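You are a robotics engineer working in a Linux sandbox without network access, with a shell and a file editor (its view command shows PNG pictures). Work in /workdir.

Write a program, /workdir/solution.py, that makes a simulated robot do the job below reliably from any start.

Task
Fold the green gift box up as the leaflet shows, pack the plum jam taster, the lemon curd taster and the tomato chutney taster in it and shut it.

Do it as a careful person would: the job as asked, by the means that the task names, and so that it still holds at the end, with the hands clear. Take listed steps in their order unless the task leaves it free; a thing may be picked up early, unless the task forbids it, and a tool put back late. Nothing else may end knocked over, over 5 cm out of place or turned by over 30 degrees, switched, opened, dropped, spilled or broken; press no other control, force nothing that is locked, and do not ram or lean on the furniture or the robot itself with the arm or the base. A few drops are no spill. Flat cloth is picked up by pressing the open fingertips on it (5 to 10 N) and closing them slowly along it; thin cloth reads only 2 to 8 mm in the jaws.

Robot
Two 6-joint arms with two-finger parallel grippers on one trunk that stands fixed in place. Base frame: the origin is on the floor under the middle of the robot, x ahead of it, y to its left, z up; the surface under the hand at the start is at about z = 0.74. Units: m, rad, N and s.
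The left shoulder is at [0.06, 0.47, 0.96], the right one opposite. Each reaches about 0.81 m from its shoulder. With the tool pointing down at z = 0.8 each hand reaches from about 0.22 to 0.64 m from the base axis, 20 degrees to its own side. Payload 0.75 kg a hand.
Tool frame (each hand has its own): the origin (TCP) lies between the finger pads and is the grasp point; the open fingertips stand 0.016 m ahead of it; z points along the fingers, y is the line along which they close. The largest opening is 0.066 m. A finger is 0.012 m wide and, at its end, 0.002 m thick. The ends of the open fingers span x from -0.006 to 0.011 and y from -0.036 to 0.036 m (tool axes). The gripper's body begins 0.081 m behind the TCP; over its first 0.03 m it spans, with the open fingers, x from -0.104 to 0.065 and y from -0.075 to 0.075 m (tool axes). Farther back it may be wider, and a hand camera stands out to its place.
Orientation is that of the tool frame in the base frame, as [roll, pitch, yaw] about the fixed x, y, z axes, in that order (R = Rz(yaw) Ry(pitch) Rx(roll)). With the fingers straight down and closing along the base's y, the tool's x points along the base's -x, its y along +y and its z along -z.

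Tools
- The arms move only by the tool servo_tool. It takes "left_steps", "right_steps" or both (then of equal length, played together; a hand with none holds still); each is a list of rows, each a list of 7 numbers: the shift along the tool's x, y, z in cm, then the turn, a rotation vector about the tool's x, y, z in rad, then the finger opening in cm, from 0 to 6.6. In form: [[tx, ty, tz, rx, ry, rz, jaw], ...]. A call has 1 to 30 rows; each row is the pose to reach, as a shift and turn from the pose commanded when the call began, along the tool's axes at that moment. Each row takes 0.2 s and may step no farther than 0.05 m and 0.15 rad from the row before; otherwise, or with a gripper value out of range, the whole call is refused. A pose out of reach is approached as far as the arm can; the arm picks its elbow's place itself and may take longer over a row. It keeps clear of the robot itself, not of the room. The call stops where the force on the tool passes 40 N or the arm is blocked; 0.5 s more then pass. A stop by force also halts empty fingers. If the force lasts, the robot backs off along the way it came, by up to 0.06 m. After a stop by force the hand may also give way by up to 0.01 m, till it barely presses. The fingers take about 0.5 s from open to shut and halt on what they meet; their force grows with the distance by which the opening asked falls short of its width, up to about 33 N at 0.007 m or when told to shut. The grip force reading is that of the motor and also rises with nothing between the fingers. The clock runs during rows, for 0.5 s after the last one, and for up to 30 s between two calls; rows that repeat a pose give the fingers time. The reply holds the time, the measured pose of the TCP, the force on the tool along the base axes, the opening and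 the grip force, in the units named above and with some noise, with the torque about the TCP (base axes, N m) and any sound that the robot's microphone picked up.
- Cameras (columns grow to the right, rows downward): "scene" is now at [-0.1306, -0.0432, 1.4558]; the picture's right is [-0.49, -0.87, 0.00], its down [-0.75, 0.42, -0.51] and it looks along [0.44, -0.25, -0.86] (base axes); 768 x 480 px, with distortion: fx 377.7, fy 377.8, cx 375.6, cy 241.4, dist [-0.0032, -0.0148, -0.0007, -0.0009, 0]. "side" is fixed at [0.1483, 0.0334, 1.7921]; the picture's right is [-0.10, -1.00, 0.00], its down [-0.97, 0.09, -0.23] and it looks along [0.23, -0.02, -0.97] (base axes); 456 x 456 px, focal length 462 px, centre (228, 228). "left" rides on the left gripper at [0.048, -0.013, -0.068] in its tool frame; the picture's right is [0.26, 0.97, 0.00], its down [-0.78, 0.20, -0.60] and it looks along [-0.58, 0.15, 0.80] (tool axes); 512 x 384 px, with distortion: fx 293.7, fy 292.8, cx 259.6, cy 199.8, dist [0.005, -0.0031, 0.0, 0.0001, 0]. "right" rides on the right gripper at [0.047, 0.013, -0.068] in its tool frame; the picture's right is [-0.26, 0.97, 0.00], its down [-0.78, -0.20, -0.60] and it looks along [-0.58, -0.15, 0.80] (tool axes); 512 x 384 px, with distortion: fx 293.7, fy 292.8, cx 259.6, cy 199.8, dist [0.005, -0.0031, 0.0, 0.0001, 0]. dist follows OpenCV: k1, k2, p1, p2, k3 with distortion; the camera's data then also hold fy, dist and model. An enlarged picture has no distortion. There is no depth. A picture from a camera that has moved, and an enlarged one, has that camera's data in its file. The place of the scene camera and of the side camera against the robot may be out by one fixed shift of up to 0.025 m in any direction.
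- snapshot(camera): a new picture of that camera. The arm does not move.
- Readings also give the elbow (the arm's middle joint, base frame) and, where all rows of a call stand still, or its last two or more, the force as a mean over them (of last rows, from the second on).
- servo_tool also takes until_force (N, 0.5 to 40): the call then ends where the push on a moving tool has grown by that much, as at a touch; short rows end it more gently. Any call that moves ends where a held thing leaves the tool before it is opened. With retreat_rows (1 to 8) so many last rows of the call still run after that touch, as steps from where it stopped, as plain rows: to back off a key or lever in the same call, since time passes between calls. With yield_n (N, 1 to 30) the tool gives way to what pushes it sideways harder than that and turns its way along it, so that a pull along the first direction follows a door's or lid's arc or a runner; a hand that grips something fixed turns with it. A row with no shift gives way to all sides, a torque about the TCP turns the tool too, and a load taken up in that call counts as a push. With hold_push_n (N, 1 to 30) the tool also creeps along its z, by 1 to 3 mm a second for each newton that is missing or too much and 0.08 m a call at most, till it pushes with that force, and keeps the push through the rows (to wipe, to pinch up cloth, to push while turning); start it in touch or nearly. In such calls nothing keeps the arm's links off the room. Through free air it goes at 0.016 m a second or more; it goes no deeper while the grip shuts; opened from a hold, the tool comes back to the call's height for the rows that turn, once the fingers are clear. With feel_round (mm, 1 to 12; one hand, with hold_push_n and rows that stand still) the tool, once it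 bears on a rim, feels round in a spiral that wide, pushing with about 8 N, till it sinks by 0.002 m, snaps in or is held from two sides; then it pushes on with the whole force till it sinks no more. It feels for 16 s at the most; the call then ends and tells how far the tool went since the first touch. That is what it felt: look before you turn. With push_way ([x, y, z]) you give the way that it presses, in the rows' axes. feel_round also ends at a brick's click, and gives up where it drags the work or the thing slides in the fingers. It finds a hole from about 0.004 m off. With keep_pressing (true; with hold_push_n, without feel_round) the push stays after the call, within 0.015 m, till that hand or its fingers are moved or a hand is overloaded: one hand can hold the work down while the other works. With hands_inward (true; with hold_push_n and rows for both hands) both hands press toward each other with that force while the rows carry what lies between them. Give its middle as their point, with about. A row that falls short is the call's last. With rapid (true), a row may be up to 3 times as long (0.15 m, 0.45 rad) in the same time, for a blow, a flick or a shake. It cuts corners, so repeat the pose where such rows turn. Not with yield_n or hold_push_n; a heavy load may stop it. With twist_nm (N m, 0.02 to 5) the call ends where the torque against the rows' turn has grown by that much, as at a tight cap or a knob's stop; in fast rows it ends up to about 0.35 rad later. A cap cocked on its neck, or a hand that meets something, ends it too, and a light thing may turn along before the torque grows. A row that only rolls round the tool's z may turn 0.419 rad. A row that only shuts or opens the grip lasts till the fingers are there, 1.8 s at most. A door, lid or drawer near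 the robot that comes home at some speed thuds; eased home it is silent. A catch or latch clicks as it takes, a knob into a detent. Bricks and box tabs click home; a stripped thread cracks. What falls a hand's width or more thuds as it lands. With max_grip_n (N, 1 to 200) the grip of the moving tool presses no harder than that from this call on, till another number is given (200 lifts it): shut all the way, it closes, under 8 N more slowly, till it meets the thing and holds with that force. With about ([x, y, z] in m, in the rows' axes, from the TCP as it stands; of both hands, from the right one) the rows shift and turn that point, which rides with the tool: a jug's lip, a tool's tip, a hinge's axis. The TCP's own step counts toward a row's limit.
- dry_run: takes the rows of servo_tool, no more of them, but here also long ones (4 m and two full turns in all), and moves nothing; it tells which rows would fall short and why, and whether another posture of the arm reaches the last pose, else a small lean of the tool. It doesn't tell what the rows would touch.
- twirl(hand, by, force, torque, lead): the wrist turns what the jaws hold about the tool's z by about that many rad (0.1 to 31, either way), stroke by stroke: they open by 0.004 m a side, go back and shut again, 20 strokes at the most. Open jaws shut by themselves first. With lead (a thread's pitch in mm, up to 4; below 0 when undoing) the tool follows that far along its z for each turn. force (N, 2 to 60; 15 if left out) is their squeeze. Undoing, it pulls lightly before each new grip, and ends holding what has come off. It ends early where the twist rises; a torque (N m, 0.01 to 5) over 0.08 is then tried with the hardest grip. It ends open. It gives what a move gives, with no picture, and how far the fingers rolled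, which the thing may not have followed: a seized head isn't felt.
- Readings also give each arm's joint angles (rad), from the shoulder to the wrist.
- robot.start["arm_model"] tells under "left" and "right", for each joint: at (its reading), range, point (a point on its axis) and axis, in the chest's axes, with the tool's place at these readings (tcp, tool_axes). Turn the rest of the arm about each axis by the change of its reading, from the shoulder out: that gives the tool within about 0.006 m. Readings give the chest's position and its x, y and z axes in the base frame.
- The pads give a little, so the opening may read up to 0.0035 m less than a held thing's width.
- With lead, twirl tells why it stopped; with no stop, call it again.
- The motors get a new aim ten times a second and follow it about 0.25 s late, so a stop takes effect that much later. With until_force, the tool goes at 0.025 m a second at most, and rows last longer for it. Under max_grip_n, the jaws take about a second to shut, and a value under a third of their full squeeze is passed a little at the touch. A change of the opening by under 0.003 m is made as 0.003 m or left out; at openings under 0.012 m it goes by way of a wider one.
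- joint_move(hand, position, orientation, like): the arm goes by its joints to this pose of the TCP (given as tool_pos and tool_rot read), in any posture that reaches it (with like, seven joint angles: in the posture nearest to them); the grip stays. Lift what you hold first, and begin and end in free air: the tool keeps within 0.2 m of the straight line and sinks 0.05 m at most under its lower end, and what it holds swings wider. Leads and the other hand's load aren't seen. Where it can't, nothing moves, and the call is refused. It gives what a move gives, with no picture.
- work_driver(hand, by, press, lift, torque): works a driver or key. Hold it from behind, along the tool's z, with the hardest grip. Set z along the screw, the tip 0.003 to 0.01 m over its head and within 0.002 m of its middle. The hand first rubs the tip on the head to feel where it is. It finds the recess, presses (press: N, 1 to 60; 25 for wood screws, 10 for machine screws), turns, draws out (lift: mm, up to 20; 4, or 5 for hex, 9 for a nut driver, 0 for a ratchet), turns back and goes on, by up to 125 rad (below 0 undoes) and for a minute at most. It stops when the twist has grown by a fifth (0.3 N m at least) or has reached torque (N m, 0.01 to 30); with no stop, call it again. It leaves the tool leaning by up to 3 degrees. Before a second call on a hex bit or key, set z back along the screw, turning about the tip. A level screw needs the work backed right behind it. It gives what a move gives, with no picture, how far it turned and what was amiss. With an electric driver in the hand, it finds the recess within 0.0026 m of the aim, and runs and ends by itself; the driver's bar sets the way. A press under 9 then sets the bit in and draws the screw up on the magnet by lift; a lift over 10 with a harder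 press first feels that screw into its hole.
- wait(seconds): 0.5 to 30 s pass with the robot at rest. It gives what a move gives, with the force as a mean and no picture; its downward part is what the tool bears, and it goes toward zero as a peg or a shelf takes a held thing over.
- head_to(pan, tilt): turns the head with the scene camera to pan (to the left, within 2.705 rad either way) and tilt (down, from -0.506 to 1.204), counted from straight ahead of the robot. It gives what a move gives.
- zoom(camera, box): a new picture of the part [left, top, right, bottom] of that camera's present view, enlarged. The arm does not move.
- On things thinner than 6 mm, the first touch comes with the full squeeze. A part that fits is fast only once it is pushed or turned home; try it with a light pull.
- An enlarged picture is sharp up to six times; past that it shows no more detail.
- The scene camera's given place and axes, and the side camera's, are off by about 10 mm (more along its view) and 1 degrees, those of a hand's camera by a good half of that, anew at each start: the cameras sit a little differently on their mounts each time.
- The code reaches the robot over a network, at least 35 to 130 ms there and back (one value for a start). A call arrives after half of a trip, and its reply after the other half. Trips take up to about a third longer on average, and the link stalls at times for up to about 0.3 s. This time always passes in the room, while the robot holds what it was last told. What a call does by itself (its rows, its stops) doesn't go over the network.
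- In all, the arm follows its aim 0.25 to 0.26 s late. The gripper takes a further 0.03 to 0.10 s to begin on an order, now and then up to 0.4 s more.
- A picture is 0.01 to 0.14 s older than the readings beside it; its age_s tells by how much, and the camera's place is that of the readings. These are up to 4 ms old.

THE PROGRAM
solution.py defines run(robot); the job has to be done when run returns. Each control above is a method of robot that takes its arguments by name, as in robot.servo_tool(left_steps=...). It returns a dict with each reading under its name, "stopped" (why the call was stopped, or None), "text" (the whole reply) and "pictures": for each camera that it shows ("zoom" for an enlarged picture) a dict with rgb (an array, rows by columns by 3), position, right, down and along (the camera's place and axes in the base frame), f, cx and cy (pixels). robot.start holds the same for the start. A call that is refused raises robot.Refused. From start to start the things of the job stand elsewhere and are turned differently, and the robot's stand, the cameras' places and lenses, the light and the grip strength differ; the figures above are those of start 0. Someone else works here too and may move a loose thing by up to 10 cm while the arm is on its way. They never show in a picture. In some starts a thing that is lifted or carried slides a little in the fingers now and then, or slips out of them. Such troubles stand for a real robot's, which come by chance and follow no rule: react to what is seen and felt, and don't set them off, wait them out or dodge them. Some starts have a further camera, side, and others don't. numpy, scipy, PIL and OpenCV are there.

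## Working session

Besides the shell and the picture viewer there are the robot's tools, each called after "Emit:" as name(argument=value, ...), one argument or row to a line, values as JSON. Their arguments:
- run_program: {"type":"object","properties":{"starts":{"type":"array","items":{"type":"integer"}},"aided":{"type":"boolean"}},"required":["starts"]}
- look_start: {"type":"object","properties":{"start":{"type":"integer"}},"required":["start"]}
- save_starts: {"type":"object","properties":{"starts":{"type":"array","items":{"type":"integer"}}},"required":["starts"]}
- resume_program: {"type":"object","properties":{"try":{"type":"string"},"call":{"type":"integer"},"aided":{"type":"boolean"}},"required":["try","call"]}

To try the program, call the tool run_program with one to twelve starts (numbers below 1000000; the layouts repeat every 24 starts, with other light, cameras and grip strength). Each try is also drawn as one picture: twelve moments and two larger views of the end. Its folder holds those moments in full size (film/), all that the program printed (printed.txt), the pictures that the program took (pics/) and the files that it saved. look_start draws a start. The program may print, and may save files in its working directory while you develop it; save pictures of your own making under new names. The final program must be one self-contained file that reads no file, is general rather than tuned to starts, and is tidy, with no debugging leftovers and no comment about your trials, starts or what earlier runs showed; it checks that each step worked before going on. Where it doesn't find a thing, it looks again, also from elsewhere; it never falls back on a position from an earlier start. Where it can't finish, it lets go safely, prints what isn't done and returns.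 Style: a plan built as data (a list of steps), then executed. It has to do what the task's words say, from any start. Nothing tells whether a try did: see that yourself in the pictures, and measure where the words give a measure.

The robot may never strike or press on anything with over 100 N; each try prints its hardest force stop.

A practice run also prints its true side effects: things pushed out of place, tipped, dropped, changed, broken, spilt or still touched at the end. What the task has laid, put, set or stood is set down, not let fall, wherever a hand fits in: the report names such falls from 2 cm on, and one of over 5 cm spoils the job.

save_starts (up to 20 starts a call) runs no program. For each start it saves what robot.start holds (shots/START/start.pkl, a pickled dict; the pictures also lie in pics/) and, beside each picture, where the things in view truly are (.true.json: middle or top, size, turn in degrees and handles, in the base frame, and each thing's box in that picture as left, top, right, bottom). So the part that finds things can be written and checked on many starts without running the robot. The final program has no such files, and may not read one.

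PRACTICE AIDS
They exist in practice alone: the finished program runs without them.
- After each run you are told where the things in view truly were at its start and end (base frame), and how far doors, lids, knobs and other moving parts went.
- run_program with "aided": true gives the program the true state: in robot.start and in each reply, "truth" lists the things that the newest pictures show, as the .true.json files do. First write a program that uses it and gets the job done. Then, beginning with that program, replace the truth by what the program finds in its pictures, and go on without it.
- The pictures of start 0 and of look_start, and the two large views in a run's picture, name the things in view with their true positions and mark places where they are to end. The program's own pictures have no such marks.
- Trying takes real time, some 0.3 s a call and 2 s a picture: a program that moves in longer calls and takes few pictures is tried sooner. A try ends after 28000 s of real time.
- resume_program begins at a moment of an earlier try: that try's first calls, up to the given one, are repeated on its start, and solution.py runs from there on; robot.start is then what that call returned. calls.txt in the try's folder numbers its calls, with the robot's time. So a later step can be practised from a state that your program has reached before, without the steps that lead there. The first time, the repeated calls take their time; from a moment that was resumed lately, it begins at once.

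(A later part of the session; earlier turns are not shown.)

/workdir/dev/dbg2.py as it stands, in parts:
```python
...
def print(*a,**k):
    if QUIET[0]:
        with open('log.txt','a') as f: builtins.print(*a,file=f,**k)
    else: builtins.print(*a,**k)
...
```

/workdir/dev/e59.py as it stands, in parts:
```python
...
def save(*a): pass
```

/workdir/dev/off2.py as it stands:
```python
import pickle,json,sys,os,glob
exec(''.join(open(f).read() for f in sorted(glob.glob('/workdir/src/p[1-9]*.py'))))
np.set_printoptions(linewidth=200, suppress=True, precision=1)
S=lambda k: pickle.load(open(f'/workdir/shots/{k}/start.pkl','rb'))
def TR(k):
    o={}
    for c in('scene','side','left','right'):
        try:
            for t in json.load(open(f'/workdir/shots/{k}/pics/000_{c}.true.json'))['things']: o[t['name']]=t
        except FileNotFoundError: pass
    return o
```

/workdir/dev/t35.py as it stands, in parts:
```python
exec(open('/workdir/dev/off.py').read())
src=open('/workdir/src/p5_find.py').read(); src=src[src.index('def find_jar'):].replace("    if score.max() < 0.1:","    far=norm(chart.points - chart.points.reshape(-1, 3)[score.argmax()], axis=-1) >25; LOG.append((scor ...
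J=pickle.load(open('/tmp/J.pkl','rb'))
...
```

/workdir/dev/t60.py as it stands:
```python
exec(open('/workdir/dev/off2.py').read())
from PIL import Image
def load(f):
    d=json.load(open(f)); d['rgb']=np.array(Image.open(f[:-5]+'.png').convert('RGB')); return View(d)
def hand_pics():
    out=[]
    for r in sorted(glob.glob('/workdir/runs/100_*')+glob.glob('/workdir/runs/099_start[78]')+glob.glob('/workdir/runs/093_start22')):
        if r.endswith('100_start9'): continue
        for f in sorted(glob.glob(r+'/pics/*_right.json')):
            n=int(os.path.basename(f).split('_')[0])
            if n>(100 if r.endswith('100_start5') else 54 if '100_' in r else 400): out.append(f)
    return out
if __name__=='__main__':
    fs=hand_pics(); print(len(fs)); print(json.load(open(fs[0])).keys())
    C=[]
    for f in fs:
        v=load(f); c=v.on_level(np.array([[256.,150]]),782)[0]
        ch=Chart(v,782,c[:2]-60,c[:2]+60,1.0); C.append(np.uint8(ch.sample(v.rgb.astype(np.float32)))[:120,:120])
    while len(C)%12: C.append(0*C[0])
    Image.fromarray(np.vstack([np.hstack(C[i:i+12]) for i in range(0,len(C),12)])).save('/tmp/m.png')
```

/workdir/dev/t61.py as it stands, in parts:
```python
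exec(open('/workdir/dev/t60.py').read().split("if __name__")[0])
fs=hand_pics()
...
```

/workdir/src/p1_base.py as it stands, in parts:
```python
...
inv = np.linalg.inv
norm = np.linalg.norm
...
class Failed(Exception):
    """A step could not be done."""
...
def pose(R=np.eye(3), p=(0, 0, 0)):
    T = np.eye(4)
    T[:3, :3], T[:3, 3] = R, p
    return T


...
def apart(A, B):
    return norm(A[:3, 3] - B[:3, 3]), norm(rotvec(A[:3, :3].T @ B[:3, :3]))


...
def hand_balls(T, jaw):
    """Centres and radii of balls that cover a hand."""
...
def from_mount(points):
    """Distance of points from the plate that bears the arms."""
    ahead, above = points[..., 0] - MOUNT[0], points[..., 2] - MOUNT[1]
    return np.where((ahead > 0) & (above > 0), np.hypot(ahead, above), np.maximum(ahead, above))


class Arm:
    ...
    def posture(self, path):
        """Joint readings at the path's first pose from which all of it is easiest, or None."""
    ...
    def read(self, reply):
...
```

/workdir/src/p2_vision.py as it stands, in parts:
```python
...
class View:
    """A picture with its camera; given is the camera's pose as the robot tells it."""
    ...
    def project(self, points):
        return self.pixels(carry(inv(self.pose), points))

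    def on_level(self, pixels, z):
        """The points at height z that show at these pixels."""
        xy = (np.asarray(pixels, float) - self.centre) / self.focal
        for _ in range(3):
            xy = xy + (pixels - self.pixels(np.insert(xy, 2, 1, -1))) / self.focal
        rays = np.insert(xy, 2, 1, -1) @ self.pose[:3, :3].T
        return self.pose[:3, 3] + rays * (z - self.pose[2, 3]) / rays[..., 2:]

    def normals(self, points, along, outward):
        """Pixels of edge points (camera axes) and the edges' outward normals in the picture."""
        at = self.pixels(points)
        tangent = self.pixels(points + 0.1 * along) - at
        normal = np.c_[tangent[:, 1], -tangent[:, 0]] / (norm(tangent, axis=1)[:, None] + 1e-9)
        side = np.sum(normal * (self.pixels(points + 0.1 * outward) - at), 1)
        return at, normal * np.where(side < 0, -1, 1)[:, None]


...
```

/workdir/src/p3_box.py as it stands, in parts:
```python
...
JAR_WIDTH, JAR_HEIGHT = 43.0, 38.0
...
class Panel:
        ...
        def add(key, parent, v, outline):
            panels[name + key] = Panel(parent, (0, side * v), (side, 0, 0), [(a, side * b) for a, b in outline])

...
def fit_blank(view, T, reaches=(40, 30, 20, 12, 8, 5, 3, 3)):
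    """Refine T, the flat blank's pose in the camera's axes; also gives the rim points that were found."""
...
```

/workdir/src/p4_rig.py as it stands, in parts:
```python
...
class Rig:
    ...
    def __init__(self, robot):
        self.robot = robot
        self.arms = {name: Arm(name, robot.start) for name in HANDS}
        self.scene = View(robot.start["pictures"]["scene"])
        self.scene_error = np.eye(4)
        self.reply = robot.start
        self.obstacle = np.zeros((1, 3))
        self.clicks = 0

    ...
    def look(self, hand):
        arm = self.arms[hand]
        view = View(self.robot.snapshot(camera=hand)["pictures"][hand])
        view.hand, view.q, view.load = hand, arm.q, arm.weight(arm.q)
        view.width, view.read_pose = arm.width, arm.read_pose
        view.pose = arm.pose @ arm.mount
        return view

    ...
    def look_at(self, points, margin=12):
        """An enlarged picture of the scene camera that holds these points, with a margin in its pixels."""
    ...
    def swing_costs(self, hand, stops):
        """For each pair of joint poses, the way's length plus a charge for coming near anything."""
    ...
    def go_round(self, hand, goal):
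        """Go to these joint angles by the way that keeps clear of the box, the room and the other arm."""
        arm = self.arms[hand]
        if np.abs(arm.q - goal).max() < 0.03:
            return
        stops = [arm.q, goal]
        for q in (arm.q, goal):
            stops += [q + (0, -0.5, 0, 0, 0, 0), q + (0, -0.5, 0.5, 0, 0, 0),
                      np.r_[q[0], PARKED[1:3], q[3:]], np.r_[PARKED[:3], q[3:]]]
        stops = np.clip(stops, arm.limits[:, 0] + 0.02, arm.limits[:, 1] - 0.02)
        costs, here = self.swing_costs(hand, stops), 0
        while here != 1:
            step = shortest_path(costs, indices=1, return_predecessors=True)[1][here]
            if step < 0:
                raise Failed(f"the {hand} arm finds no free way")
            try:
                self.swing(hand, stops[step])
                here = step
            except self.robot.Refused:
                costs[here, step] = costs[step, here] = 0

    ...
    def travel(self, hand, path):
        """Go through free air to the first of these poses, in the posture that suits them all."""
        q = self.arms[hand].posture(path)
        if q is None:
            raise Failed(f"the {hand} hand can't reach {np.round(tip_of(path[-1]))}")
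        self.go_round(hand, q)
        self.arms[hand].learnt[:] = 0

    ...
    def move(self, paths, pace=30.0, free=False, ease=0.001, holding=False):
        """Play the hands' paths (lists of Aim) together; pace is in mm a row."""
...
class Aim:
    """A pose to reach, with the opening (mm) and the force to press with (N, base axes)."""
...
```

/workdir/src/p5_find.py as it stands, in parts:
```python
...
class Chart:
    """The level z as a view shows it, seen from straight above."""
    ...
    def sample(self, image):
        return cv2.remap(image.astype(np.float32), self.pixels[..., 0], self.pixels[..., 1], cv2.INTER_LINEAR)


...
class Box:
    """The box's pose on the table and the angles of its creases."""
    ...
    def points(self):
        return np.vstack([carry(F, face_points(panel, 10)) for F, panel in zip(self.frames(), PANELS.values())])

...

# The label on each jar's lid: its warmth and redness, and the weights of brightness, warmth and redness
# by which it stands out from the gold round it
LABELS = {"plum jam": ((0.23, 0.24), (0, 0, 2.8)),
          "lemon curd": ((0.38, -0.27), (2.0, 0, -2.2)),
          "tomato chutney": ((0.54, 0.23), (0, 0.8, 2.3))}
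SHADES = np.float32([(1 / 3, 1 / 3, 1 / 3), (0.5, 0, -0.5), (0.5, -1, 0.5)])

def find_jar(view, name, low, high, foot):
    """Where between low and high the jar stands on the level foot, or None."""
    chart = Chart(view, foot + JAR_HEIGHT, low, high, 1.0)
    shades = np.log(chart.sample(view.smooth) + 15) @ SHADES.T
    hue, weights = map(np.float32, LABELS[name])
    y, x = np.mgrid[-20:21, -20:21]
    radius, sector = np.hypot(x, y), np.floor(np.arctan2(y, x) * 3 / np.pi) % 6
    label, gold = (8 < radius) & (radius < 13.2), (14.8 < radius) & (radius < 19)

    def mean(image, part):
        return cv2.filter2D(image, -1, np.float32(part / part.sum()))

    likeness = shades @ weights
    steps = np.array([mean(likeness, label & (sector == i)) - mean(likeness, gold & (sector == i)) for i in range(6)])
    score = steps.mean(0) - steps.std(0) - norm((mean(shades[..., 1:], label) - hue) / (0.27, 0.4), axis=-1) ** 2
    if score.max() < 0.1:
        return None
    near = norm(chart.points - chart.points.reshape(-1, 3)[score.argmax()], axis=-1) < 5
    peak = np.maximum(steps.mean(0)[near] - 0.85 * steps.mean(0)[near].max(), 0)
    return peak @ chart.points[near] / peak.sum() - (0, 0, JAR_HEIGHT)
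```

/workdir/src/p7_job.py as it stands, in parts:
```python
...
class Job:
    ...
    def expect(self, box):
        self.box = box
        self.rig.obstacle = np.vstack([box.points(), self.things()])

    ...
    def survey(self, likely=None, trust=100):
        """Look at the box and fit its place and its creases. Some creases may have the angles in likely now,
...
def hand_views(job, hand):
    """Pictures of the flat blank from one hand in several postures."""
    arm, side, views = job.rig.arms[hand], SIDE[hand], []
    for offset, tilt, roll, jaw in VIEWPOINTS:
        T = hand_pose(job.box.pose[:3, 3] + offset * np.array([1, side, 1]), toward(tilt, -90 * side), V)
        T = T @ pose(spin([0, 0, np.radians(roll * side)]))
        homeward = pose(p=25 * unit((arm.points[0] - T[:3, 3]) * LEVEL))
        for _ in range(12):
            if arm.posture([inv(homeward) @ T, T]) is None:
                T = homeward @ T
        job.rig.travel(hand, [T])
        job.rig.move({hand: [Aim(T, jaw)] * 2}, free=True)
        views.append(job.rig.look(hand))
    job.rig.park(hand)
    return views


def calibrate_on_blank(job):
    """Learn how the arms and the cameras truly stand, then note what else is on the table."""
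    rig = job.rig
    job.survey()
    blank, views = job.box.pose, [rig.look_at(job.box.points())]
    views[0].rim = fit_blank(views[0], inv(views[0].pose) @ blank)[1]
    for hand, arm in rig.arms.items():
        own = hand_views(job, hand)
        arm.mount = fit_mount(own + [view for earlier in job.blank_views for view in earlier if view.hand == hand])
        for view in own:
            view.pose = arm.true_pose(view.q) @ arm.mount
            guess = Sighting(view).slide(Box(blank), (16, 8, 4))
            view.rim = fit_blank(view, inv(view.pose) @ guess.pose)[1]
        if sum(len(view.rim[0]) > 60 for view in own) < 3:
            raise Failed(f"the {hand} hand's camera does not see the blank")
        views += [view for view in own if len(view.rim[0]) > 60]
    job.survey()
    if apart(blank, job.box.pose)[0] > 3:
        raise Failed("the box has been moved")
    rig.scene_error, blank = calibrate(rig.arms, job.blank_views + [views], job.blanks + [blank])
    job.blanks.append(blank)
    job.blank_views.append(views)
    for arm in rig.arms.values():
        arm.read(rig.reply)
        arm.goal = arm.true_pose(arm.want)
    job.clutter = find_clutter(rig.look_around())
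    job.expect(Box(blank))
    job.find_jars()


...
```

```bash
cd /workdir && cat > dev/t62.py <<'E'
exec(open('/workdir/dev/t60.py').read().split("if __name__")[0])
fs=hand_pics()
y,x=np.mgrid[-24:25,-24:25]; radius,ang=np.hypot(x,y),np.arctan2(y,x)
def roundness(sh,rings):
    gx,gy=(cv2.Sobel(sh,-1,a,1-a)/8 for a in(1,0))
    g=(gx+1j*gy); w=(g**2).sum(-1)/((abs(g)**2).sum(-1)+0.02**2)
    out=[]
    for a,b in rings:
        k=((a<radius)&(radius<b))*np.exp(2j*ang); k/=abs(k).sum()
        out.append(cv2.filter2D(np.float32(w.real),-1,np.float32(k.real))+cv2.filter2D(np.float32(w.imag),-1,np.float32(k.imag)))
    return out
label=(8<radius)&(radius<12.5)
mean=lambda im,p: cv2.filter2D(im,-1,np.float32(p/p.sum()))
C=[]
for f in fs:
    v=load(f); c=v.on_level(np.array([[256.,150]]),782)[0]
    ch=Chart(v,782,c[:2]-60,c[:2]+60,1.0)
    sh=np.log(ch.sample(v.smooth)+15)@SHADES.T
    r=roundness(sh*np.float32([1,1,2]),[(12.5,15.5),(19,22.5)]); sc=(r[0]+r[1])/2
    sc[:25]=sc[-25:]=0; sc[:,:25]=sc[:,-25:]=0
    i=np.unravel_index(sc.argmax(),sc.shape); h=mean(sh,label)[i][1:]
    d={n:norm((h-LABELS[n][0])/(0.27,0.4))**2 for n in LABELS}; nm=min(d,key=d.get)
    other=sc.copy(); cv2.circle(other,(int(i[1]),int(i[0])),8,0,-1)
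    print(f.split('runs/')[1].replace('/pics','')[:-11],nm[:3],f'{d[nm]:.2f} {sorted(d.values())[1]:.2f} sc {sc.max():.2f} {r[0][i]:.2f} {r[1][i]:.2f} next {other.max():.2f}',i[0],i[1])
    if nm[0]=='l':
        im=cv2.resize(np.uint8(ch.sample(v.rgb.astype(np.float32)))[:120,:120],None,fx=1.5,fy=1.5)
        cv2.circle(im,(int(1.5*i[1]),int(1.5*i[0])),2,(255,0,0),-1); C.append(im)
while len(C)%8: C.append(0*C[0])
Image.fromarray(np.vstack([np.hstack(C[i:i+8]) for i in range(0,len(C),8)])).save('/tmp/m.png')
E
python3 dev/t62.py | sort -k2,2 -s > /tmp/o.txt; grep lem /tmp/o.txt; grep -v lem /tmp/o.txt | sort -k6,6 | head -12
```

```text
093_start22/868 lem 0.04 1.82 sc 0.88 0.89 0.88 next 0.44 60 68
093_start22/873 lem 0.28 1.86 sc 0.79 0.75 0.83 next 0.38 63 62
099_start7/909 lem 0.08 1.84 sc 0.86 0.81 0.90 next 0.43 43 63
099_start7/912 lem 0.01 1.70 sc 0.63 0.68 0.58 next 0.39 81 72
099_start7/955 lem 0.04 1.86 sc 0.89 0.87 0.92 next 0.47 48 74
099_start7/959 lem 0.25 1.81 sc 0.81 0.73 0.89 next 0.40 58 66
099_start8/781 lem 0.04 2.14 sc 0.82 0.86 0.78 next 0.44 53 66
099_start8/783 lem 0.32 1.86 sc 0.72 0.69 0.75 next 0.39 59 63
100_start0/092 lem 0.08 1.94 sc 0.90 0.89 0.91 next 0.47 56 65
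100_start0/096 lem 0.36 2.14 sc 0.90 0.88 0.91 next 0.43 66 63
100_start0/114 lem 0.04 1.96 sc 0.91 0.91 0.92 next 0.46 64 73
100_start1/090 lem 0.15 1.78 sc 0.80 0.84 0.76 next 0.43 49 62
100_start1/094 lem 0.66 2.08 sc 0.73 0.82 0.65 next 0.38 62 62
100_start1/104 lem 0.13 1.76 sc 0.79 0.85 0.73 next 0.45 50 62
100_start1/109 lem 0.66 2.07 sc 0.75 0.85 0.66 next 0.40 62 62
100_start1/122 lem 0.15 1.78 sc 0.80 0.84 0.76 next 0.40 49 62
100_start1/126 lem 0.62 2.05 sc 0.75 0.84 0.66 next 0.39 63 62
100_start11/097 lem 0.02 2.16 sc 0.88 0.89 0.87 next 0.44 51 65
100_start11/102 lem 0.18 2.02 sc 0.78 0.74 0.81 next 0.43 59 59
100_start11/122 lem 0.06 1.66 sc 0.85 0.81 0.89 next 0.51 65 75
100_start2/088 lem 0.00 1.75 sc 0.71 0.75 0.66 next 0.57 53 72
100_start2/093 lem 0.10 1.60 sc 0.60 0.70 0.49 next 0.40 59 66
100_start2/111 lem 0.03 1.48 sc 0.66 0.81 0.52 next 0.59 63 80
100_start3/086 lem 0.02 1.56 sc 0.68 0.67 0.70 next 0.35 59 65
100_start3/090 lem 0.12 1.72 sc 0.58 0.61 0.56 next 0.37 63 58
100_start3/111 lem 0.31 1.07 sc 0.67 0.72 0.63 next 0.55 64 72
100_start3/121 lem 0.26 1.13 sc 0.68 0.73 0.63 next 0.51 66 60
100_start3/124 lem 0.23 1.05 sc 0.67 0.70 0.65 next 0.45 61 59
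100_start3/139 lem 0.27 1.04 sc 0.67 0.74 0.60 next 0.54 68 73
100_start3/150 lem 0.23 1.08 sc 0.67 0.72 0.62 next 0.49 65 60
100_start3/155 lem 0.34 1.10 sc 0.68 0.71 0.65 next 0.54 61 58
100_start3/176 lem 0.37 1.00 sc 0.67 0.67 0.66 next 0.44 65 73
100_start5/124 lem 0.00 1.96 sc 0.88 0.88 0.88 next 0.44 52 62
100_start5/126 lem 0.18 1.90 sc 0.81 0.75 0.86 next 0.40 61 55
100_start5/145 lem 0.14 1.31 sc 0.91 0.88 0.95 next 0.47 59 72
100_start6/103 lem 0.07 1.51 sc 0.78 0.78 0.78 next 0.46 50 69
100_start6/106 lem 0.15 1.77 sc 0.65 0.60 0.70 next 0.41 58 62
100_start6/128 lem 0.41 1.20 sc 0.75 0.73 0.78 next 0.42 61 81
100_start3/061 plu 0.00 1.48 sc 0.57 0.68 0.47 next 0.36 60 54
100_start2/058 plu 0.06 1.49 sc 0.62 0.72 0.51 next 0.41 58 63
100_start3/055 plu 0.01 1.51 sc 0.65 0.83 0.48 next 0.50 61 57
100_start6/069 plu 0.04 1.78 sc 0.67 0.68 0.65 next 0.47 56 57
100_start1/062 plu 0.04 1.10 sc 0.68 0.75 0.61 next 0.29 62 59
100_start2/056 plu 0.06 1.75 sc 0.70 0.79 0.61 next 0.53 54 64
100_start2/123 tom 0.03 1.57 sc 0.70 0.81 0.59 next 0.49 55 60
100_start2/143 tom 0.22 0.51 sc 0.73 0.92 0.54 next 0.64 67 79
100_start6/141 tom 0.10 1.16 sc 0.74 0.74 0.73 next 0.39 57 62
099_start8/808 tom 0.19 1.95 sc 0.75 0.76 0.73 next 0.41 58 63
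100_start2/117 tom 0.17 0.56 sc 0.75 0.82 0.67 next 0.51 47 60
100_start2/079 plu 0.12 1.44 sc 0.77 0.93 0.61 next 0.61 62 72
```

View /tmp/m.png

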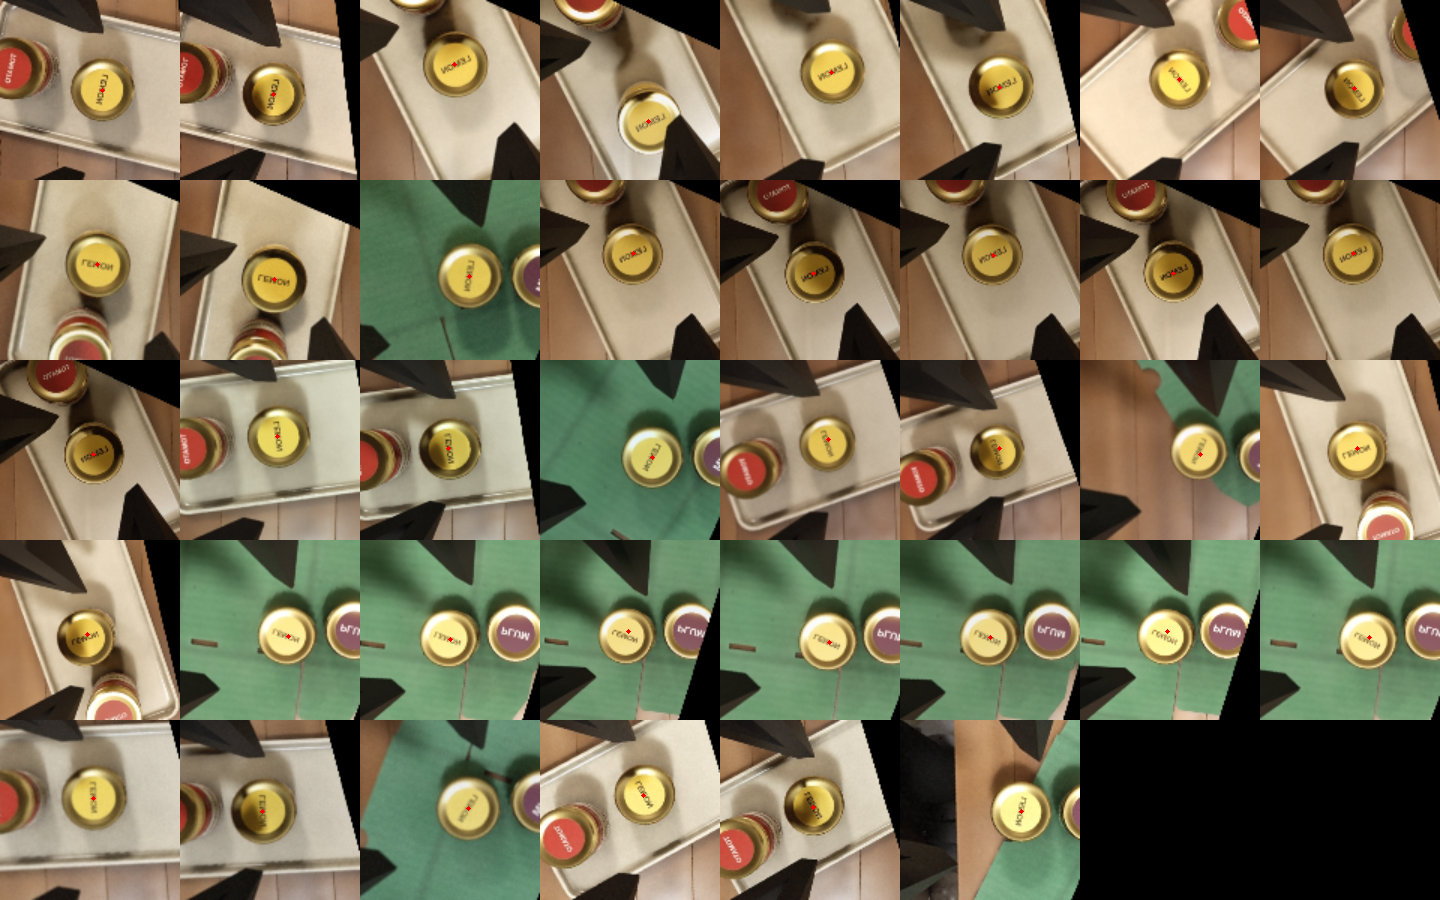

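```bash
cd /workdir && cat > dev/t63.py <<'E'
exec(open('/workdir/dev/t60.py').read().split("if __name__")[0])
old=find_jar
def smear(image,kernel): return cv2.filter2D(np.float32(image),-1,np.float32(kernel))
def new(view,name,low,high,foot,info=False):
    chart = Chart(view, foot + JAR_HEIGHT, low, high, 1.0)
    shades = np.log(chart.sample(view.smooth) + 15) @ SHADES.T
    slopes = (cv2.Sobel(shades, -1, 1, 0) + 1j * cv2.Sobel(shades, -1, 0, 1)) * (1, 1, 2)
    grain = np.sum(slopes ** 2, -1) / (np.sum(np.abs(slopes) ** 2, -1) + 0.16 ** 2)
    y, x = np.mgrid[-25:26, -25:26]
    radius, scores = np.hypot(x, y), []
    for size in (0.92, 1, 1.08):
        rings = (np.abs(radius / size - 14) < 1.5) * 1.5 + (np.abs(radius / size - 20.7) < 1.7)
        pattern = rings * np.exp(2j * np.arctan2(y, x)) / rings.sum()
        scores.append(smear(grain.real, pattern.real) + smear(grain.imag, pattern.imag))
    label = np.abs(radius - 10) < 2.3
    hue = smear(shades[..., 1:], label / label.sum())
    gaps = {key: norm((hue - own[0]) / (0.27, 0.4), axis=-1) for key, own in LABELS.items()}
    score = np.max(scores, 0) * (gaps[name] <= np.minimum(np.min(list(gaps.values()), 0), 1))
    i=np.unravel_index(score.argmax(),score.shape); other=score.copy(); cv2.circle(other,(int(i[1]),int(i[0])),12,0,-1)
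    return chart.points[i]-(0,0,JAR_HEIGHT),score.max(),other.max(),gaps[name][i]
if __name__=='__main__':
    seen=set()
    for r in sorted(glob.glob('/workdir/runs/09[3-9]_*')+glob.glob('/workdir/runs/100_*')):
        k=int(r.split('start')[1])
        if k in seen: continue
        tr=TR(k%24)
        for f in sorted(glob.glob(r+'/pics/*_zoom.json')):
            v=load(f); px=v.project(np.array([(200,-450,782),(680,20,782),(200,20,782),(680,-450,782)]))
            if px.min()>-5 and px[:,0].max()<v.rgb.shape[1]+5 and px[:,1].max()<v.rgb.shape[0]+5 and max(np.ptp(px[:,0])/v.rgb.shape[1],np.ptp(px[:,1])/v.rgb.shape[0])>0.9:
                seen.add(k); out=''
                for n in LABELS:
                    t=np.array(tr[n+' taster']['centre'][:2])*1000 if n+' taster' in tr else np.full(2,np.nan)
                    a=old(v,n,(200,-450),(680,20),744); b,s,o,g=new(v,n,(200,-450),(680,20),744)
                    out+=f" | {n[0]} {None if a is None else np.round(a[:2]-t)} {np.round(b[:2]-t)} {s:.2f} {o:.2f} g{g:.2f}"
                print(f.split('runs/')[1].replace('/pics','')[:-10],out); break
E
python3 dev/t63.py
```

```text
100_start1/053  | p [  4. -16.] [  5. -16.] 0.91 0.45 g0.46 | l [  4. -16.] [  4. -15.] 0.87 0.31 g0.47 | t [  4. -15.] [  5. -15.] 0.89 0.39 g0.55
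100_start11/051  | p [ -8. -13.] [ -7. -13.] 0.87 0.40 g0.32 | l [ -8. -13.] [ -8. -12.] 0.87 0.35 g0.51 | t [ -8. -11.] [ -8. -11.] 0.88 0.51 g0.45
100_start2/050  | p [-3.  1.] [-3.  1.] 0.88 0.44 g0.52 | l [-3.  3.] [-4.  3.] 0.84 0.36 g0.63 | t [-4.  4.] [-4.  4.] 0.88 0.51 g0.62
100_start3/049  | p [  4. -15.] [  4. -15.] 0.85 0.43 g0.47 | l [  5. -15.] [  5. -14.] 0.87 0.34 g0.39 | t [  5. -14.] [  6. -14.] 0.88 0.39 g0.43
100_start6/054  | p [ 6. 11.] [ 7. 10.] 0.86 0.49 g0.32 | l [ 4. 10.] [ 4. 10.] 0.86 0.31 g0.33 | t [ 2. 10.] [ 2. 10.] 0.85 0.44 g0.31
```

```bash
cd /workdir && ls shots | wc -l && ls runs/099_start7/pics | grep -c zoom && cat > dev/t64.py <<'E'
exec(open('/workdir/dev/t63.py').read().split("if __name__")[0])
seen=set()
for r in sorted(glob.glob('/workdir/runs/0[6-9]*')+glob.glob('/workdir/runs/100_*'),reverse=True):
    k=int(r.split('start')[1])
    if k in seen: continue
    tr=TR(k%24)
    if any(n+' taster' not in tr for n in LABELS): continue
    J=np.array([np.r_[np.array(tr[n+' taster']['centre'][:2])*1000,782] for n in LABELS])
    best=None
    for f in sorted(glob.glob(r+'/pics/*_zoom.json'))[:8]:
        d=json.load(open(f)); d['rgb']=np.zeros((4,4,3),np.uint8); v=View(d); px=v.project(J); w,h=Image.open(f[:-5]+'.png').size
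        if px.min()>25 and px[:,0].max()<w-25 and px[:,1].max()<h-25 and (best is None or v.focal[0]>best[0]): best=(v.focal[0],f)
    if best:
        f=best[1]; v=load(f); seen.add(k); out=''
        for n,t in zip(LABELS,J):
            a=old(v,n,(200,-450),(680,20),744); b,s,o,g=new(v,n,(200,-450),(680,20),744)
            out+=f" | {n[0]} {'None' if a is None else round(norm(a-b))} {np.round(b[:2]-t[:2])} {s:.2f} {o:.2f} g{g:.2f}"
        print(f.split('runs/')[1].replace('/pics','')[:-10],round(best[0]),out)
print()
for k in sorted(map(int,os.listdir('shots'))):
    tr=TR(k); v=View(S(k)['pictures']['scene']); out=''
    for n in LABELS:
        if n+' taster' not in tr: continue
        t=np.array(tr[n+' taster']['centre'])*1000
        a=old(v,n,(200,-450),(680,20),744); b,s,o,g=new(v,n,(200,-450),(680,20),744)
        out+=f" | {n[0]} {'--' if a is None else round(norm(a[:2]-t[:2]))} {norm(b[:2]-t[:2]):.0f} {s:.2f} {o:.2f} g{g:.2f}"
    print(k,out)
E
python3 dev/t64.py
```

```text
24
174Traceback (most recent call last):
  File "/workdir/dev/t64.py", line 1, in <module>
    exec(open('/workdir/dev/t63.py').read().split("if __name__")[0])
    ~~~~^^^^^^^^^^^^^^^^^^^^^^^^^^^^^^^^^^^^^^^^^^^^^^^^^^^^^^^^^^^^
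  File "<string>", line 1
    exec(open('/workdir/dev/t60.py').read().split("
                                                  ^
SyntaxError: unterminated string literal (detected at line 1)
```

```bash
cd /workdir && sed -i "1s/.*/exec(open('\/workdir\/dev\/t63.py').read().split('\\\\nif __name__')[0])/" dev/t64.py && python3 dev/t64.py
```

```text
100_start6/054 928  | p 2 [ 7. 10.] 0.86 0.49 g0.32 | l 0 [ 4. 10.] 0.86 0.31 g0.33 | t 0 [ 2. 10.] 0.85 0.44 g0.31
100_start5/093 981  | p 1 [-3. 19.] 0.88 0.41 g0.44 | l 1 [-2. 20.] 0.85 0.32 g0.39 | t 0 [ 1. 20.] 0.86 0.49 g0.46
100_start3/049 925  | p 0 [  4. -15.] 0.85 0.43 g0.47 | l 1 [  5. -14.] 0.87 0.34 g0.39 | t 1 [  6. -14.] 0.88 0.39 g0.43
100_start2/050 912  | p 0 [-3.  1.] 0.88 0.44 g0.52 | l 1 [-4.  3.] 0.84 0.36 g0.63 | t 1 [-4.  4.] 0.88 0.51 g0.62
100_start11/051 922  | p 1 [ -7. -13.] 0.87 0.40 g0.32 | l 1 [ -8. -12.] 0.87 0.35 g0.51 | t 0 [ -8. -11.] 0.88 0.51 g0.45
100_start1/053 954  | p 1 [  5. -16.] 0.91 0.45 g0.46 | l 1 [  4. -15.] 0.87 0.31 g0.47 | t 1 [  5. -15.] 0.89 0.39 g0.55
100_start0/051 958  | p 1 [-21.  34.] 0.86 0.43 g0.38 | l 1 [-22.  33.] 0.87 0.37 g0.49 | t 0 [-23.  33.] 0.92 0.42 g0.58
099_start8/050 858  | p 0 [19.  6.] 0.87 0.45 g0.28 | l 1 [19.  6.] 0.84 0.55 g0.57 | t 1 [19.  7.] 0.85 0.49 g0.45
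099_start7/060 812  | p 1 [-28.   4.] 0.88 0.45 g0.21 | l 1 [-27.   3.] 0.88 0.51 g0.76 | t 1 [-27.   3.] 0.86 0.44 g0.54
099_start16/104 852  | p 1 [-18.   8.] 0.90 0.42 g0.27 | l 1 [-19.  10.] 0.89 0.46 g0.53 | t 1 [-21.  13.] 0.85 0.44 g0.53
099_start10/052 827  | p 1 [-10.   9.] 0.89 0.40 g0.32 | l 1 [-9.  9.] 0.87 0.40 g0.46 | t 1 [-10.  10.] 0.91 0.40 g0.39
098_start4/052 809  | p 1 [-9.  4.] 0.88 0.44 g0.18 | l 1 [-8.  5.] 0.89 0.54 g0.54 | t 1 [-6.  2.] 0.86 0.46 g0.40
098_start19/051 840  | p 1 [5. 4.] 0.90 0.50 g0.28 | l 0 [5. 4.] 0.87 0.49 g0.61 | t 1 [5. 4.] 0.88 0.54 g0.48
096_start15/065 938  | p 1 [-19. -16.] 0.90 0.48 g0.45 | l 0 [-18. -15.] 0.87 0.37 g0.50 | t 0 [-17. -15.] 0.89 0.48 g0.49
093_start22/051 807  | p 1 [ -5. -12.] 0.88 0.48 g0.40 | l 0 [ -8. -10.] 0.90 0.39 g0.68 | t 1 [ -9. -10.] 0.90 0.47 g0.52

0  | p 46 46 0.77 0.44 g0.21 | l 47 45 0.81 0.37 g0.12 | t 44 44 0.85 0.44 g0.22
1  | p 15 15 0.67 0.45 g0.16 | l 14 15 0.72 0.46 g0.16 | t 14 14 0.79 0.38 g0.15
2  | p 6 5 0.76 0.42 g0.32 | l 8 8 0.80 0.50 g0.16 | t 9 9 0.81 0.43 g0.28
3  | p 22 23 0.68 0.45 g0.07 | l 21 22 0.74 0.30 g0.41 | t 21 21 0.80 0.37 g0.18
4  | p 19 18 0.78 0.48 g0.13 | l 18 17 0.79 0.42 g0.14 | t 16 16 0.75 0.26 g0.22
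5  | p 17 17 0.52 0.46 g0.19 | l 18 17 0.69 0.37 g0.33 | t 17 17 0.66 0.45 g0.36
6  | p 10 10 0.69 0.58 g0.22 | l 9 10 0.71 0.34 g0.48 | t 8 9 0.76 0.49 g0.42
7  | p -- 29 0.75 0.44 g0.68 | l 29 27 0.80 0.54 g0.28 | t 27 28 0.72 0.70 g0.25
8  | p 23 24 0.69 0.46 g0.30 | l 22 24 0.70 0.40 g0.08 | t 24 26 0.67 0.35 g0.29
9  | p 14 13 0.76 0.48 g0.13 | l 15 13 0.79 0.46 g0.13 | t 14 14 0.69 0.47 g0.20
10  | p 11 11 0.73 0.57 g0.36 | l 12 9 0.80 0.56 g0.34 | t 12 10 0.80 0.48 g0.10
11  | p 17 17 0.68 0.43 g0.16 | l 15 17 0.77 0.47 g0.18 | t 15 15 0.79 0.49 g0.19
12  | p 30 30 0.64 0.42 g0.35 | l 28 29 0.79 0.41 g0.18 | t 28 27 0.81 0.48 g0.23
13  | p 17 16 0.76 0.43 g0.20 | l 20 17 0.82 0.43 g0.05 | t 20 18 0.72 0.36 g0.34
14  | p 23 22 0.78 0.47 g0.14 | l 22 21 0.81 0.49 g0.33 | t 22 21 0.68 0.37 g0.32
15  | p 22 21 0.78 0.40 g0.06 | l 20 21 0.78 0.36 g0.60 | t 20 20 0.80 0.45 g0.10
16  | p 17 15 0.71 0.47 g0.47 | l 19 17 0.79 0.35 g0.03 | t 21 21 0.68 0.37 g0.33
17  | p 20 19 0.73 0.55 g0.13 | l 23 22 0.64 0.37 g0.44 | t 24 25 0.76 0.19 g0.30
18  | p 35 35 0.77 0.36 g0.39 | l 37 38 0.85 0.45 g0.29 | t 39 40 0.78 0.38 g0.10
19  | p 14 15 0.79 0.57 g0.11 | l 14 14 0.80 0.38 g0.29 | t 14 14 0.79 0.45 g0.14
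20  | p 5 5 0.74 0.51 g0.09 | l 4 4 0.79 0.34 g0.27 | t 4 4 0.76 0.40 g0.10
21  | p 23 23 0.79 0.53 g0.23 | l 23 25 0.74 0.48 g0.58 | t 23 24 0.78 0.00 g0.46
22  | p 11 12 0.78 0.50 g0.11 | l 11 10 0.83 0.51 g0.03 | t 12 12 0.85 0.46 g0.04
23  | p 17 16 0.72 0.43 g0.31 | l 18 18 0.72 0.41 g0.20 | t 20 19 0.60 0.39 g0.35
```

```bash
cd /workdir && python3 - <<'E'
s=open('src/p5_find.py').read()
i=s.index("# The label on each jar's lid")
s=s[:i]+'''SHADES = np.float32([(1 / 3, 1 / 3, 1 / 3), (0.5, 0, -0.5), (0.5, -1, 0.5)])  # brightness, warmth, redness
LABELS = {"plum jam": (0.23, 0.24), "lemon curd": (0.38, -0.27), "tomato chutney": (0.54, 0.23)}  # warmth, redness


def find_jar(view, name, low, high, foot):
    """Where between low and high the jar stands on the level foot, or None. Its lid shows as two circles
    round a label of its own hue."""
    def smear(image, kernel):
        return cv2.filter2D(np.float32(image), -1, np.float32(kernel), borderType=cv2.BORDER_CONSTANT)

    chart = Chart(view, foot + JAR_HEIGHT, np.subtract(low, 25), np.add(high, 25), 1.0)
    shades = np.log(chart.sample(view.smooth) + 15) @ SHADES.T
    slopes = (cv2.Sobel(shades, -1, 1, 0) + 1j * cv2.Sobel(shades, -1, 0, 1)) * (1, 1, 2)
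    grain = np.sum(slopes ** 2, -1) / (np.sum(np.abs(slopes) ** 2, -1) + 0.16 ** 2)
    y, x = np.mgrid[-25:26, -25:26]
    radius, roundness = np.hypot(x, y), []
    for size in (0.92, 1, 1.08):
        rings = 1.5 * (np.abs(radius / size - 14) < 1.5) + (np.abs(radius / size - 20.7) < 1.7)
        pattern = rings * np.exp(2j * np.arctan2(y, x)) / rings.sum()
        roundness.append(smear(grain.real, pattern.real) + smear(grain.imag, pattern.imag))
    label = np.abs(radius - 10) < 2.3
    hue = smear(shades[..., 1:], label / label.sum())
    gaps = {key: norm((hue - own) / (0.27, 0.4), axis=-1) for key, own in LABELS.items()}
    score = np.max(roundness, 0) * (gaps[name] <= np.min(list(gaps.values()), 0)) * (gaps[name] < 1.1)
    if score.max() < 0.58:
        return None
    near = norm(chart.points - chart.points.reshape(-1, 3)[score.argmax()], axis=-1) < 4
    peak = np.maximum(score[near] - 0.85 * score.max(), 0)
    return peak @ chart.points[near] / peak.sum() - (0, 0, JAR_HEIGHT)
'''
open('src/p5_find.py','w').write(s)
E
cat > dev/t65.py <<'E'
exec(open('/workdir/dev/t60.py').read().split("\nif __name__")[0])
import inspect
src=open('/workdir/src/p5_find.py').read(); src=src[src.index('def find_jar'):].replace('    if score.max() < 0.58','    SC.append(score.max())\n    if score.max() < 0.58'); SC=[]; exec(src)
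res=[]
for f in hand_pics():
    v=load(f); c=v.on_level(np.array([[256.,150]]),782)[0]; SC.clear()
    o={n:find_jar(v,n,c[:2]-35,c[:2]+35,744) for n in LABELS}
    res.append((max(SC),f.split('runs/')[1].replace('/pics','')[:-11],np.round(SC,2).tolist(),[None if p is None else np.round(p[:2]-c[:2]).astype(int).tolist() for p in o.values()]))
for r in sorted(res)[:10]: print(r[1:])
print([r[1:] for r in res if sorted(r[2])[1]>0.55])
E
python3 dev/t65.py
```

```text
('099_start7/912', [0.33000001311302185, 0.6200000047683716, -0.0], [None, [12, 21], None])
('100_start2/093', [0.30000001192092896, 0.7300000190734863, 0.6700000166893005], [None, [5, 1], [-46, 19]])
('100_start2/058', [0.75, 0.550000011920929, 0.0], [[1, -1], None, None])
('100_start3/155', [0.6899999976158142, 0.7799999713897705, 0.0], [[38, 1], [-3, 4], None])
('100_start3/124', [0.6000000238418579, 0.7900000214576721, 0.0], [[40, 1], [-2, 4], None])
('100_start3/090', [0.46000000834465027, 0.7900000214576721, -0.0], [None, [-3, 5], None])
('100_start11/102', [0.4699999988079071, 0.7900000214576721, 0.3700000047683716], [None, [-1, -1], None])
('100_start6/106', [0.550000011920929, 0.7900000214576721, 0.6200000047683716], [None, [2, -3], [-50, 26]])
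('093_start22/873', [0.5199999809265137, 0.800000011920929, 0.5199999809265137], [None, [2, 3], None])
('100_start5/126', [0.36000001430511475, 0.8100000023841858, 0.25], [None, [-5, 1], None])
[('093_start22/868', [0.46000000834465027, 0.8899999856948853, 0.6200000047683716], [None, [8, 0], [-52, -15]]), ('099_start8/755', [0.9200000166893005, 0.6800000071525574, -0.0], [[-7, -4], [41, -44], None]), ('100_start0/144', [0.5699999928474426, 0.49000000953674316, 0.9399999976158142], [None, None, [14, 9]]), ('100_start1/062', [0.8500000238418579, 0.550000011920929, -0.0], [[-1, 1], None, None]), ('100_start1/094', [0.3199999928474426, 0.8700000047683716, 0.5600000023841858], [None, [3, 2], None]), ('100_start1/109', [0.4000000059604645, 0.8899999856948853, 0.5600000023841858], [None, [2, 1], None]), ('100_start1/126', [0.33000001311302185, 0.8700000047683716, 0.5799999833106995], [None, [2, 2], [-23, -52]]), ('100_start11/097', [0.5600000023841858, 0.8799999952316284, 0.550000011920929], [None, [5, -9], None]), ('100_start11/129', [0.5899999737739563, 0.10999999940395355, 0.9200000166893005], [[6, -12], None, [7, -7]]), ('100_start11/152', [0.7400000095367432, 0.5600000023841858, 0.949999988079071], [[14, -2], None, [14, 1]]), ('100_start2/056', [0.8899999856948853, 0.5699999928474426, 0.0], [[2, -3], None, None]), ('100_start2/058', [0.75, 0.550000011920929, 0.0], [[1, -1], None, None]), ('100_start2/088', [0.30000001192092896, 0.8600000143051147, 0.8299999833106995], [None, [11, -4], [-42, 14]]), ('100_start2/093', [0.30000001192092896, 0.7300000190734863, 0.6700000166893005], [None, [5, 1], [-46, 19]]), ('100_start2/143', [0.8100000023841858, 0.3799999952316284, 0.8899999856948853], [[18, 3], None, [19, 5]]), ('100_start3/111', [0.550000011920929, 0.8700000047683716, 0.0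], [None, [11, 4], None]), ('100_start3/121', [0.8299999833106995, 0.8500000238418579, 0.0], [[43, 2], [-1, 6], None]), ('100_start3/124', [0.6000000238418579, 0.7900000214576721, 0.0], [[40, 1], [-2, 4], None]), ('100_start3/139', [0.5799999833106995, 0.8399999737739563, 0.0], [[54, 4], [12, 8], None]), ('100_start3/150', [0.8600000143051147, 0.8299999833106995, 0.0], [[41, 1], [-1, 5], None]), ('100_start3/155', [0.6899999976158142, 0.7799999713897705, 0.0], [[38, 1], [-3, 4], None]), ('100_start3/176', [0.5699999928474426, 0.8600000143051147, 0.0], [None, [12, 7], None]), ('100_start5/150', [0.5899999737739563, 0.0, 0.9399999976158142], [[1, -14], None, [3, -9]]), ('100_start5/170', [0.800000011920929, 0.5600000023841858, 0.9399999976158142], [[12, -6], None, [13, -4]]), ('100_start6/103', [0.5299999713897705, 0.8500000238418579, 0.7799999713897705], [None, [9, -11], [-44, 19]]), ('100_start6/106', [0.550000011920929, 0.7900000214576721, 0.6200000047683716], [None, [2, -3], [-50, 26]]), ('100_start6/138', [0.5699999928474426, 0.0, 0.9100000262260437], [None, None, [11, -9]]), ('100_start6/155', [0.7400000095367432, 0.5199999809265137, 0.9300000071525574], [[18, 0], None, [19, 3]])]
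```

```bash
cd /workdir && python3 - <<'E'
s=open('src/p5_find.py').read()
i=s.index("    label = np.abs(radius - 10)")
s=s[:i]+'''    roundness = np.max(roundness, 0)
    label = np.abs(radius - 10) < 2.3
    hue = smear(shades[..., 1:], label / label.sum())
    gaps = {key: norm((hue - own) / (0.27, 0.4), axis=-1) for key, own in LABELS.items()}
    likest = (gaps[name] <= np.min(list(gaps.values()), 0)) & (gaps[name] < 1.1)
    score = roundness * (likest & (roundness == cv2.dilate(roundness, np.ones((41, 41), np.uint8))))
    if score.max() < 0.58:
        return None
    near = norm(chart.points - chart.points.reshape(-1, 3)[score.argmax()], axis=-1) < 4
    peak = np.maximum(roundness[near] - 0.85 * score.max(), 0)
    return peak @ chart.points[near] / peak.sum() - (0, 0, JAR_HEIGHT)
'''
open('src/p5_find.py','w').write(s)
E
sed -i 's/np.round(SC,2).tolist()/[round(float(x),2) for x in SC]/; s/sorted(r\[2\])\[1\]>0.55/sorted(r[2])[1]>0.5/' dev/t65.py; python3 dev/t65.py | cut -c1-1800
```

```text
('099_start7/912', [0.33, 0.62, -0.0], [None, [12, 21], None])
('100_start2/093', [0.28, 0.73, 0.67], [None, [5, 1], [-46, 19]])
('100_start2/058', [0.75, 0.55, 0.0], [[1, -1], None, None])
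('100_start3/155', [0.69, 0.78, 0.0], [[38, 1], [-3, 4], None])
('100_start3/124', [0.6, 0.79, 0.0], [[40, 1], [-2, 4], None])
('100_start3/090', [0.46, 0.79, -0.0], [None, [-3, 5], None])
('100_start11/102', [0.47, 0.79, -0.0], [None, [-1, -1], None])
('100_start6/106', [0.31, 0.79, 0.62], [None, [2, -3], [-50, 26]])
('093_start22/873', [0.25, 0.8, 0.52], [None, [2, 3], None])
('100_start5/126', [0.22, 0.81, 0.0], [None, [-5, 1], None])
[('093_start22/868', [0.21, 0.89, 0.62], [None, [8, 0], [-52, -15]]), ('093_start22/873', [0.25, 0.8, 0.52], [None, [2, 3], None]), ('099_start8/755', [0.92, 0.68, -0.0], [[-7, -4], [41, -44], None]), ('100_start0/144', [0.56, 0.49, 0.94], [None, None, [14, 9]]), ('100_start1/062', [0.85, 0.55, -0.0], [[-1, 1], None, None]), ('100_start1/094', [0.2, 0.87, 0.56], [None, [3, 2], None]), ('100_start1/109', [0.21, 0.89, 0.56], [None, [2, 1], None]), ('100_start1/126', [0.22, 0.87, 0.58], [None, [2, 2], [-23, -52]]), ('100_start11/097', [0.56, 0.88, 0.0], [None, [5, -9], None]), ('100_start11/152', [0.73, 0.56, 0.95], [[23, 47], None, [14, 1]]), ('100_start2/056', [0.89, 0.57, 0.0], [[2, -3], None, None]), ('100_start2/058', [0.75, 0.55, 0.0], [[1, -1], None, None]), ('100_start2/088', [0.25, 0.86, 0.83], [None, [11, -4], [-42, 14]]), ('100_start2/093', [0.28, 0.73, 0.67], [None, [5, 1], [-46, 19]]), ('100_start2/143', [0.63, 0.38, 0.89], [[30, 49], None, [18, 5]]), ('100_start3/086', [0.52, 0.87, 0.0], [None, [4, 0], None]), ('100_start3/111', [0.55, 0.87, 0.0], [None, [11, 4], None]), ('100_start3/121', [0.83, 0.85, 0.0], [[43, 2], [-1, 6], None]), ('100_start3/124', [0.6, 0.79, 0.0], [[40, 1], [-2, 4], None]), ('100_start3/139', [0.58, 0.84, 0.0], [[54, 4], [12, 8], None]), ('100_start3/150', [0.86, 0.83, 0.0], [[41, 1], [-1, 5], None]), ('100_start3/155',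 [0.69, 0.78, 0.0], [[38, 1], [-3, 4], None]), ('100_start3/176', [0.57, 0.86, 0.0], [None, [12, 7], None]), ('100_start5/170', [0.77, 0.56, 0.94], [[26, 45], None, [13, -4]]), ('100_start6/063', [0.92, 0.53, -0.0], [[-2, -11], None, None]), ('100_start6/103', [0.29, 0.85, 0.78], [None, [9, -11], [-44, 19]]), ('100_start6/106', [0.31, 0.79, 0.62], [None, [2, -3], [-50, 26]]), ('100_start6/155', [0.68, 0.52, 0.93], [[30, 
```

```bash
cd /workdir && cat runs/100_start9/log.txt | head -30; grep -n "joint_move" runs/100_start9/calls.txt | sed -n 1,14p | cut -c1-260; cat runs/100_start5/log.txt | head -12
```

```text
#0 t0 find the blank
#6 t6 calibrate the arms on the blank
  s7 [253 215] -13 err[-16   4]1 q0.58 
  FAILED 57 ['calibrate_on_blank:1376', 'hand_views:1362', 'travel:676', 'go_round:661']
Could not calibrate the arms on the blank: the left arm finds no free way.
#60 t55 calibrate the arms on the blank (try 2)
  s61 [253 215] -13 err[-17   5]1 q0.57 
  FAILED 111 ['calibrate_on_blank:1376', 'hand_views:1362', 'travel:676', 'go_round:661']
Could not calibrate the arms on the blank: the left arm finds no free way.
#114 t103 calibrate the arms on the blank (try 3)
  s115 [253 215] -13 err[-17   5]1 q0.56 
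  FAILED 165 ['calibrate_on_blank:1376', 'hand_views:1362', 'travel:676', 'go_round:661']
Could not calibrate the arms on the blank: the left arm finds no free way.
1:1 1.9 s joint_move
2:2 4.0 s joint_move
9:9 9.6 s joint_move
12:12 13.2 s joint_move
13:13 14.7 s joint_move
16:16 17.8 s joint_move
17:17 19.3 s joint_move
18:18 20.4 s joint_move
19:19 21.9 s joint_move
20:20 23.9 s joint_move
21:21 25.3 s joint_move
22:22 26.8 s joint_move
23:23 28.3 s joint_move
24:24 30.3 s joint_move
#0 t0 find the blank
#6 t6 calibrate the arms on the blank
  s7 [335 196] 24 err[9 5]-0 q0.49 
  s42 [339 196] 24 err[13  4]-0 q0.55 lbe=-9/0 low=-11/-0 bw=-9/-0
  FAILED 42 ['calibrate_on_blank:1387']
Could not calibrate the arms on the blank: the box has been moved.
#42 t45 calibrate the arms on the blank (try 2)
  s43 [341 196] 24 err[15  3]-0 q0.55 low=-13/-0 bw=-11/-0 l=10/-0
  s78 [342 196] 24 err[16  3]0 q0.60 low=-14/-0 bw=-12/-0 l=11/-0
  cal [330, 219, 186, 170, 142, 147, 189, 186, 207, 248, 100] [-3.7  1.7  0. ] 0.4
  jars {'p': [-4, 3], 'l': [-3, 4], 't': [-3, 4]} {}
#80 t84 fake
```

```bash
cd /workdir && python3 - <<'E'
s=open('src/p7_job.py').read()
s=s.replace('''        for _ in range(12):
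            if arm.posture([inv(homeward) @ T, T]) is None:
                T = homeward @ T
        job.rig.travel(hand, [T])
        job.rig.move({hand: [Aim(T, jaw)] * 2}, free=True)
        views.append(job.rig.look(hand))
''','''        for _ in range(12):
            centres, radii = hand_balls(T, jaw)
            if np.min(from_mount(centres) - radii) < 40:
                T = pose(p=(12, 0, 6)) @ T
            elif arm.posture([inv(homeward) @ T, T]) is None:
                T = homeward @ T
        try:
            job.rig.travel(hand, [T])
        except Failed:
            continue
        job.rig.move({hand: [Aim(T, jaw)] * 2}, free=True)
        views.append(job.rig.look(hand))
    if len(views) < 3:
        raise Failed(f"the {hand} hand can't get over the blank")
''')
s=s.replace('''    blank, views = job.box.pose, [rig.look_at(job.box.points())]
    views[0].rim = fit_blank(views[0], inv(views[0].pose) @ blank)[1]
''','''    job.expect(Box(job.box.pose))
    blank, views = job.box.pose, [rig.look_at(job.box.points())]
    before, views[0].rim = fit_blank(views[0], inv(views[0].pose) @ blank)
''')
s=s.replace('''    job.survey()
    if apart(blank, job.box.pose)[0] > 3:
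        raise Failed("the box has been moved")
''','''    after, rim = fit_blank(rig.look_at(job.box.points()), before)
    if apart(before, after)[0] > 3 or apart(before, after)[1] > 0.015 or len(rim[0]) < 0.7 * len(views[0].rim[0]):
        raise Failed("the blank has been moved")
''')
open('src/p7_job.py','w').write(s)
s=open('src/p4_rig.py').read()
s=s.replace('''        costs, here = self.swing_costs(hand, stops), 0
        while here != 1:
            step = shortest_path(costs, indices=1, return_predecessors=True)[1][here]
            if step < 0:
''','''        costs, here = self.swing_costs(hand, stops), 0
        while here != 1:
            step = shortest_path(costs, indices=1, return_predecessors=True)[1][here]
            if step < 0 or np.sum(costs[1] == 0) > 4:
''')
open('src/p4_rig.py','w').write(s)
s=open('src/p2_vision.py').read()
i=s.index("    def on_level"); j=s.index("    def normals")
open('dev/on_level.py','w').write("import textwrap\nexec(textwrap.dedent('''"+s[i:j].replace('"""','"')+"'''))\nView.on_level=on_level\n")
s=s[:i]+s[j:]
open('src/p2_vision.py','w').write(s)
E
echo "exec(open('/workdir/dev/on_level.py').read())" >> dev/off2.py; python3 dev/t65.py | head -2; grep -n "on_level" src/*
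```

```text
('099_start7/912', [0.33, 0.62, -0.0], [None, [12, 21], None])
('100_start2/093', [0.28, 0.73, 0.67], [None, [5, 1], [-46, 19]])
```

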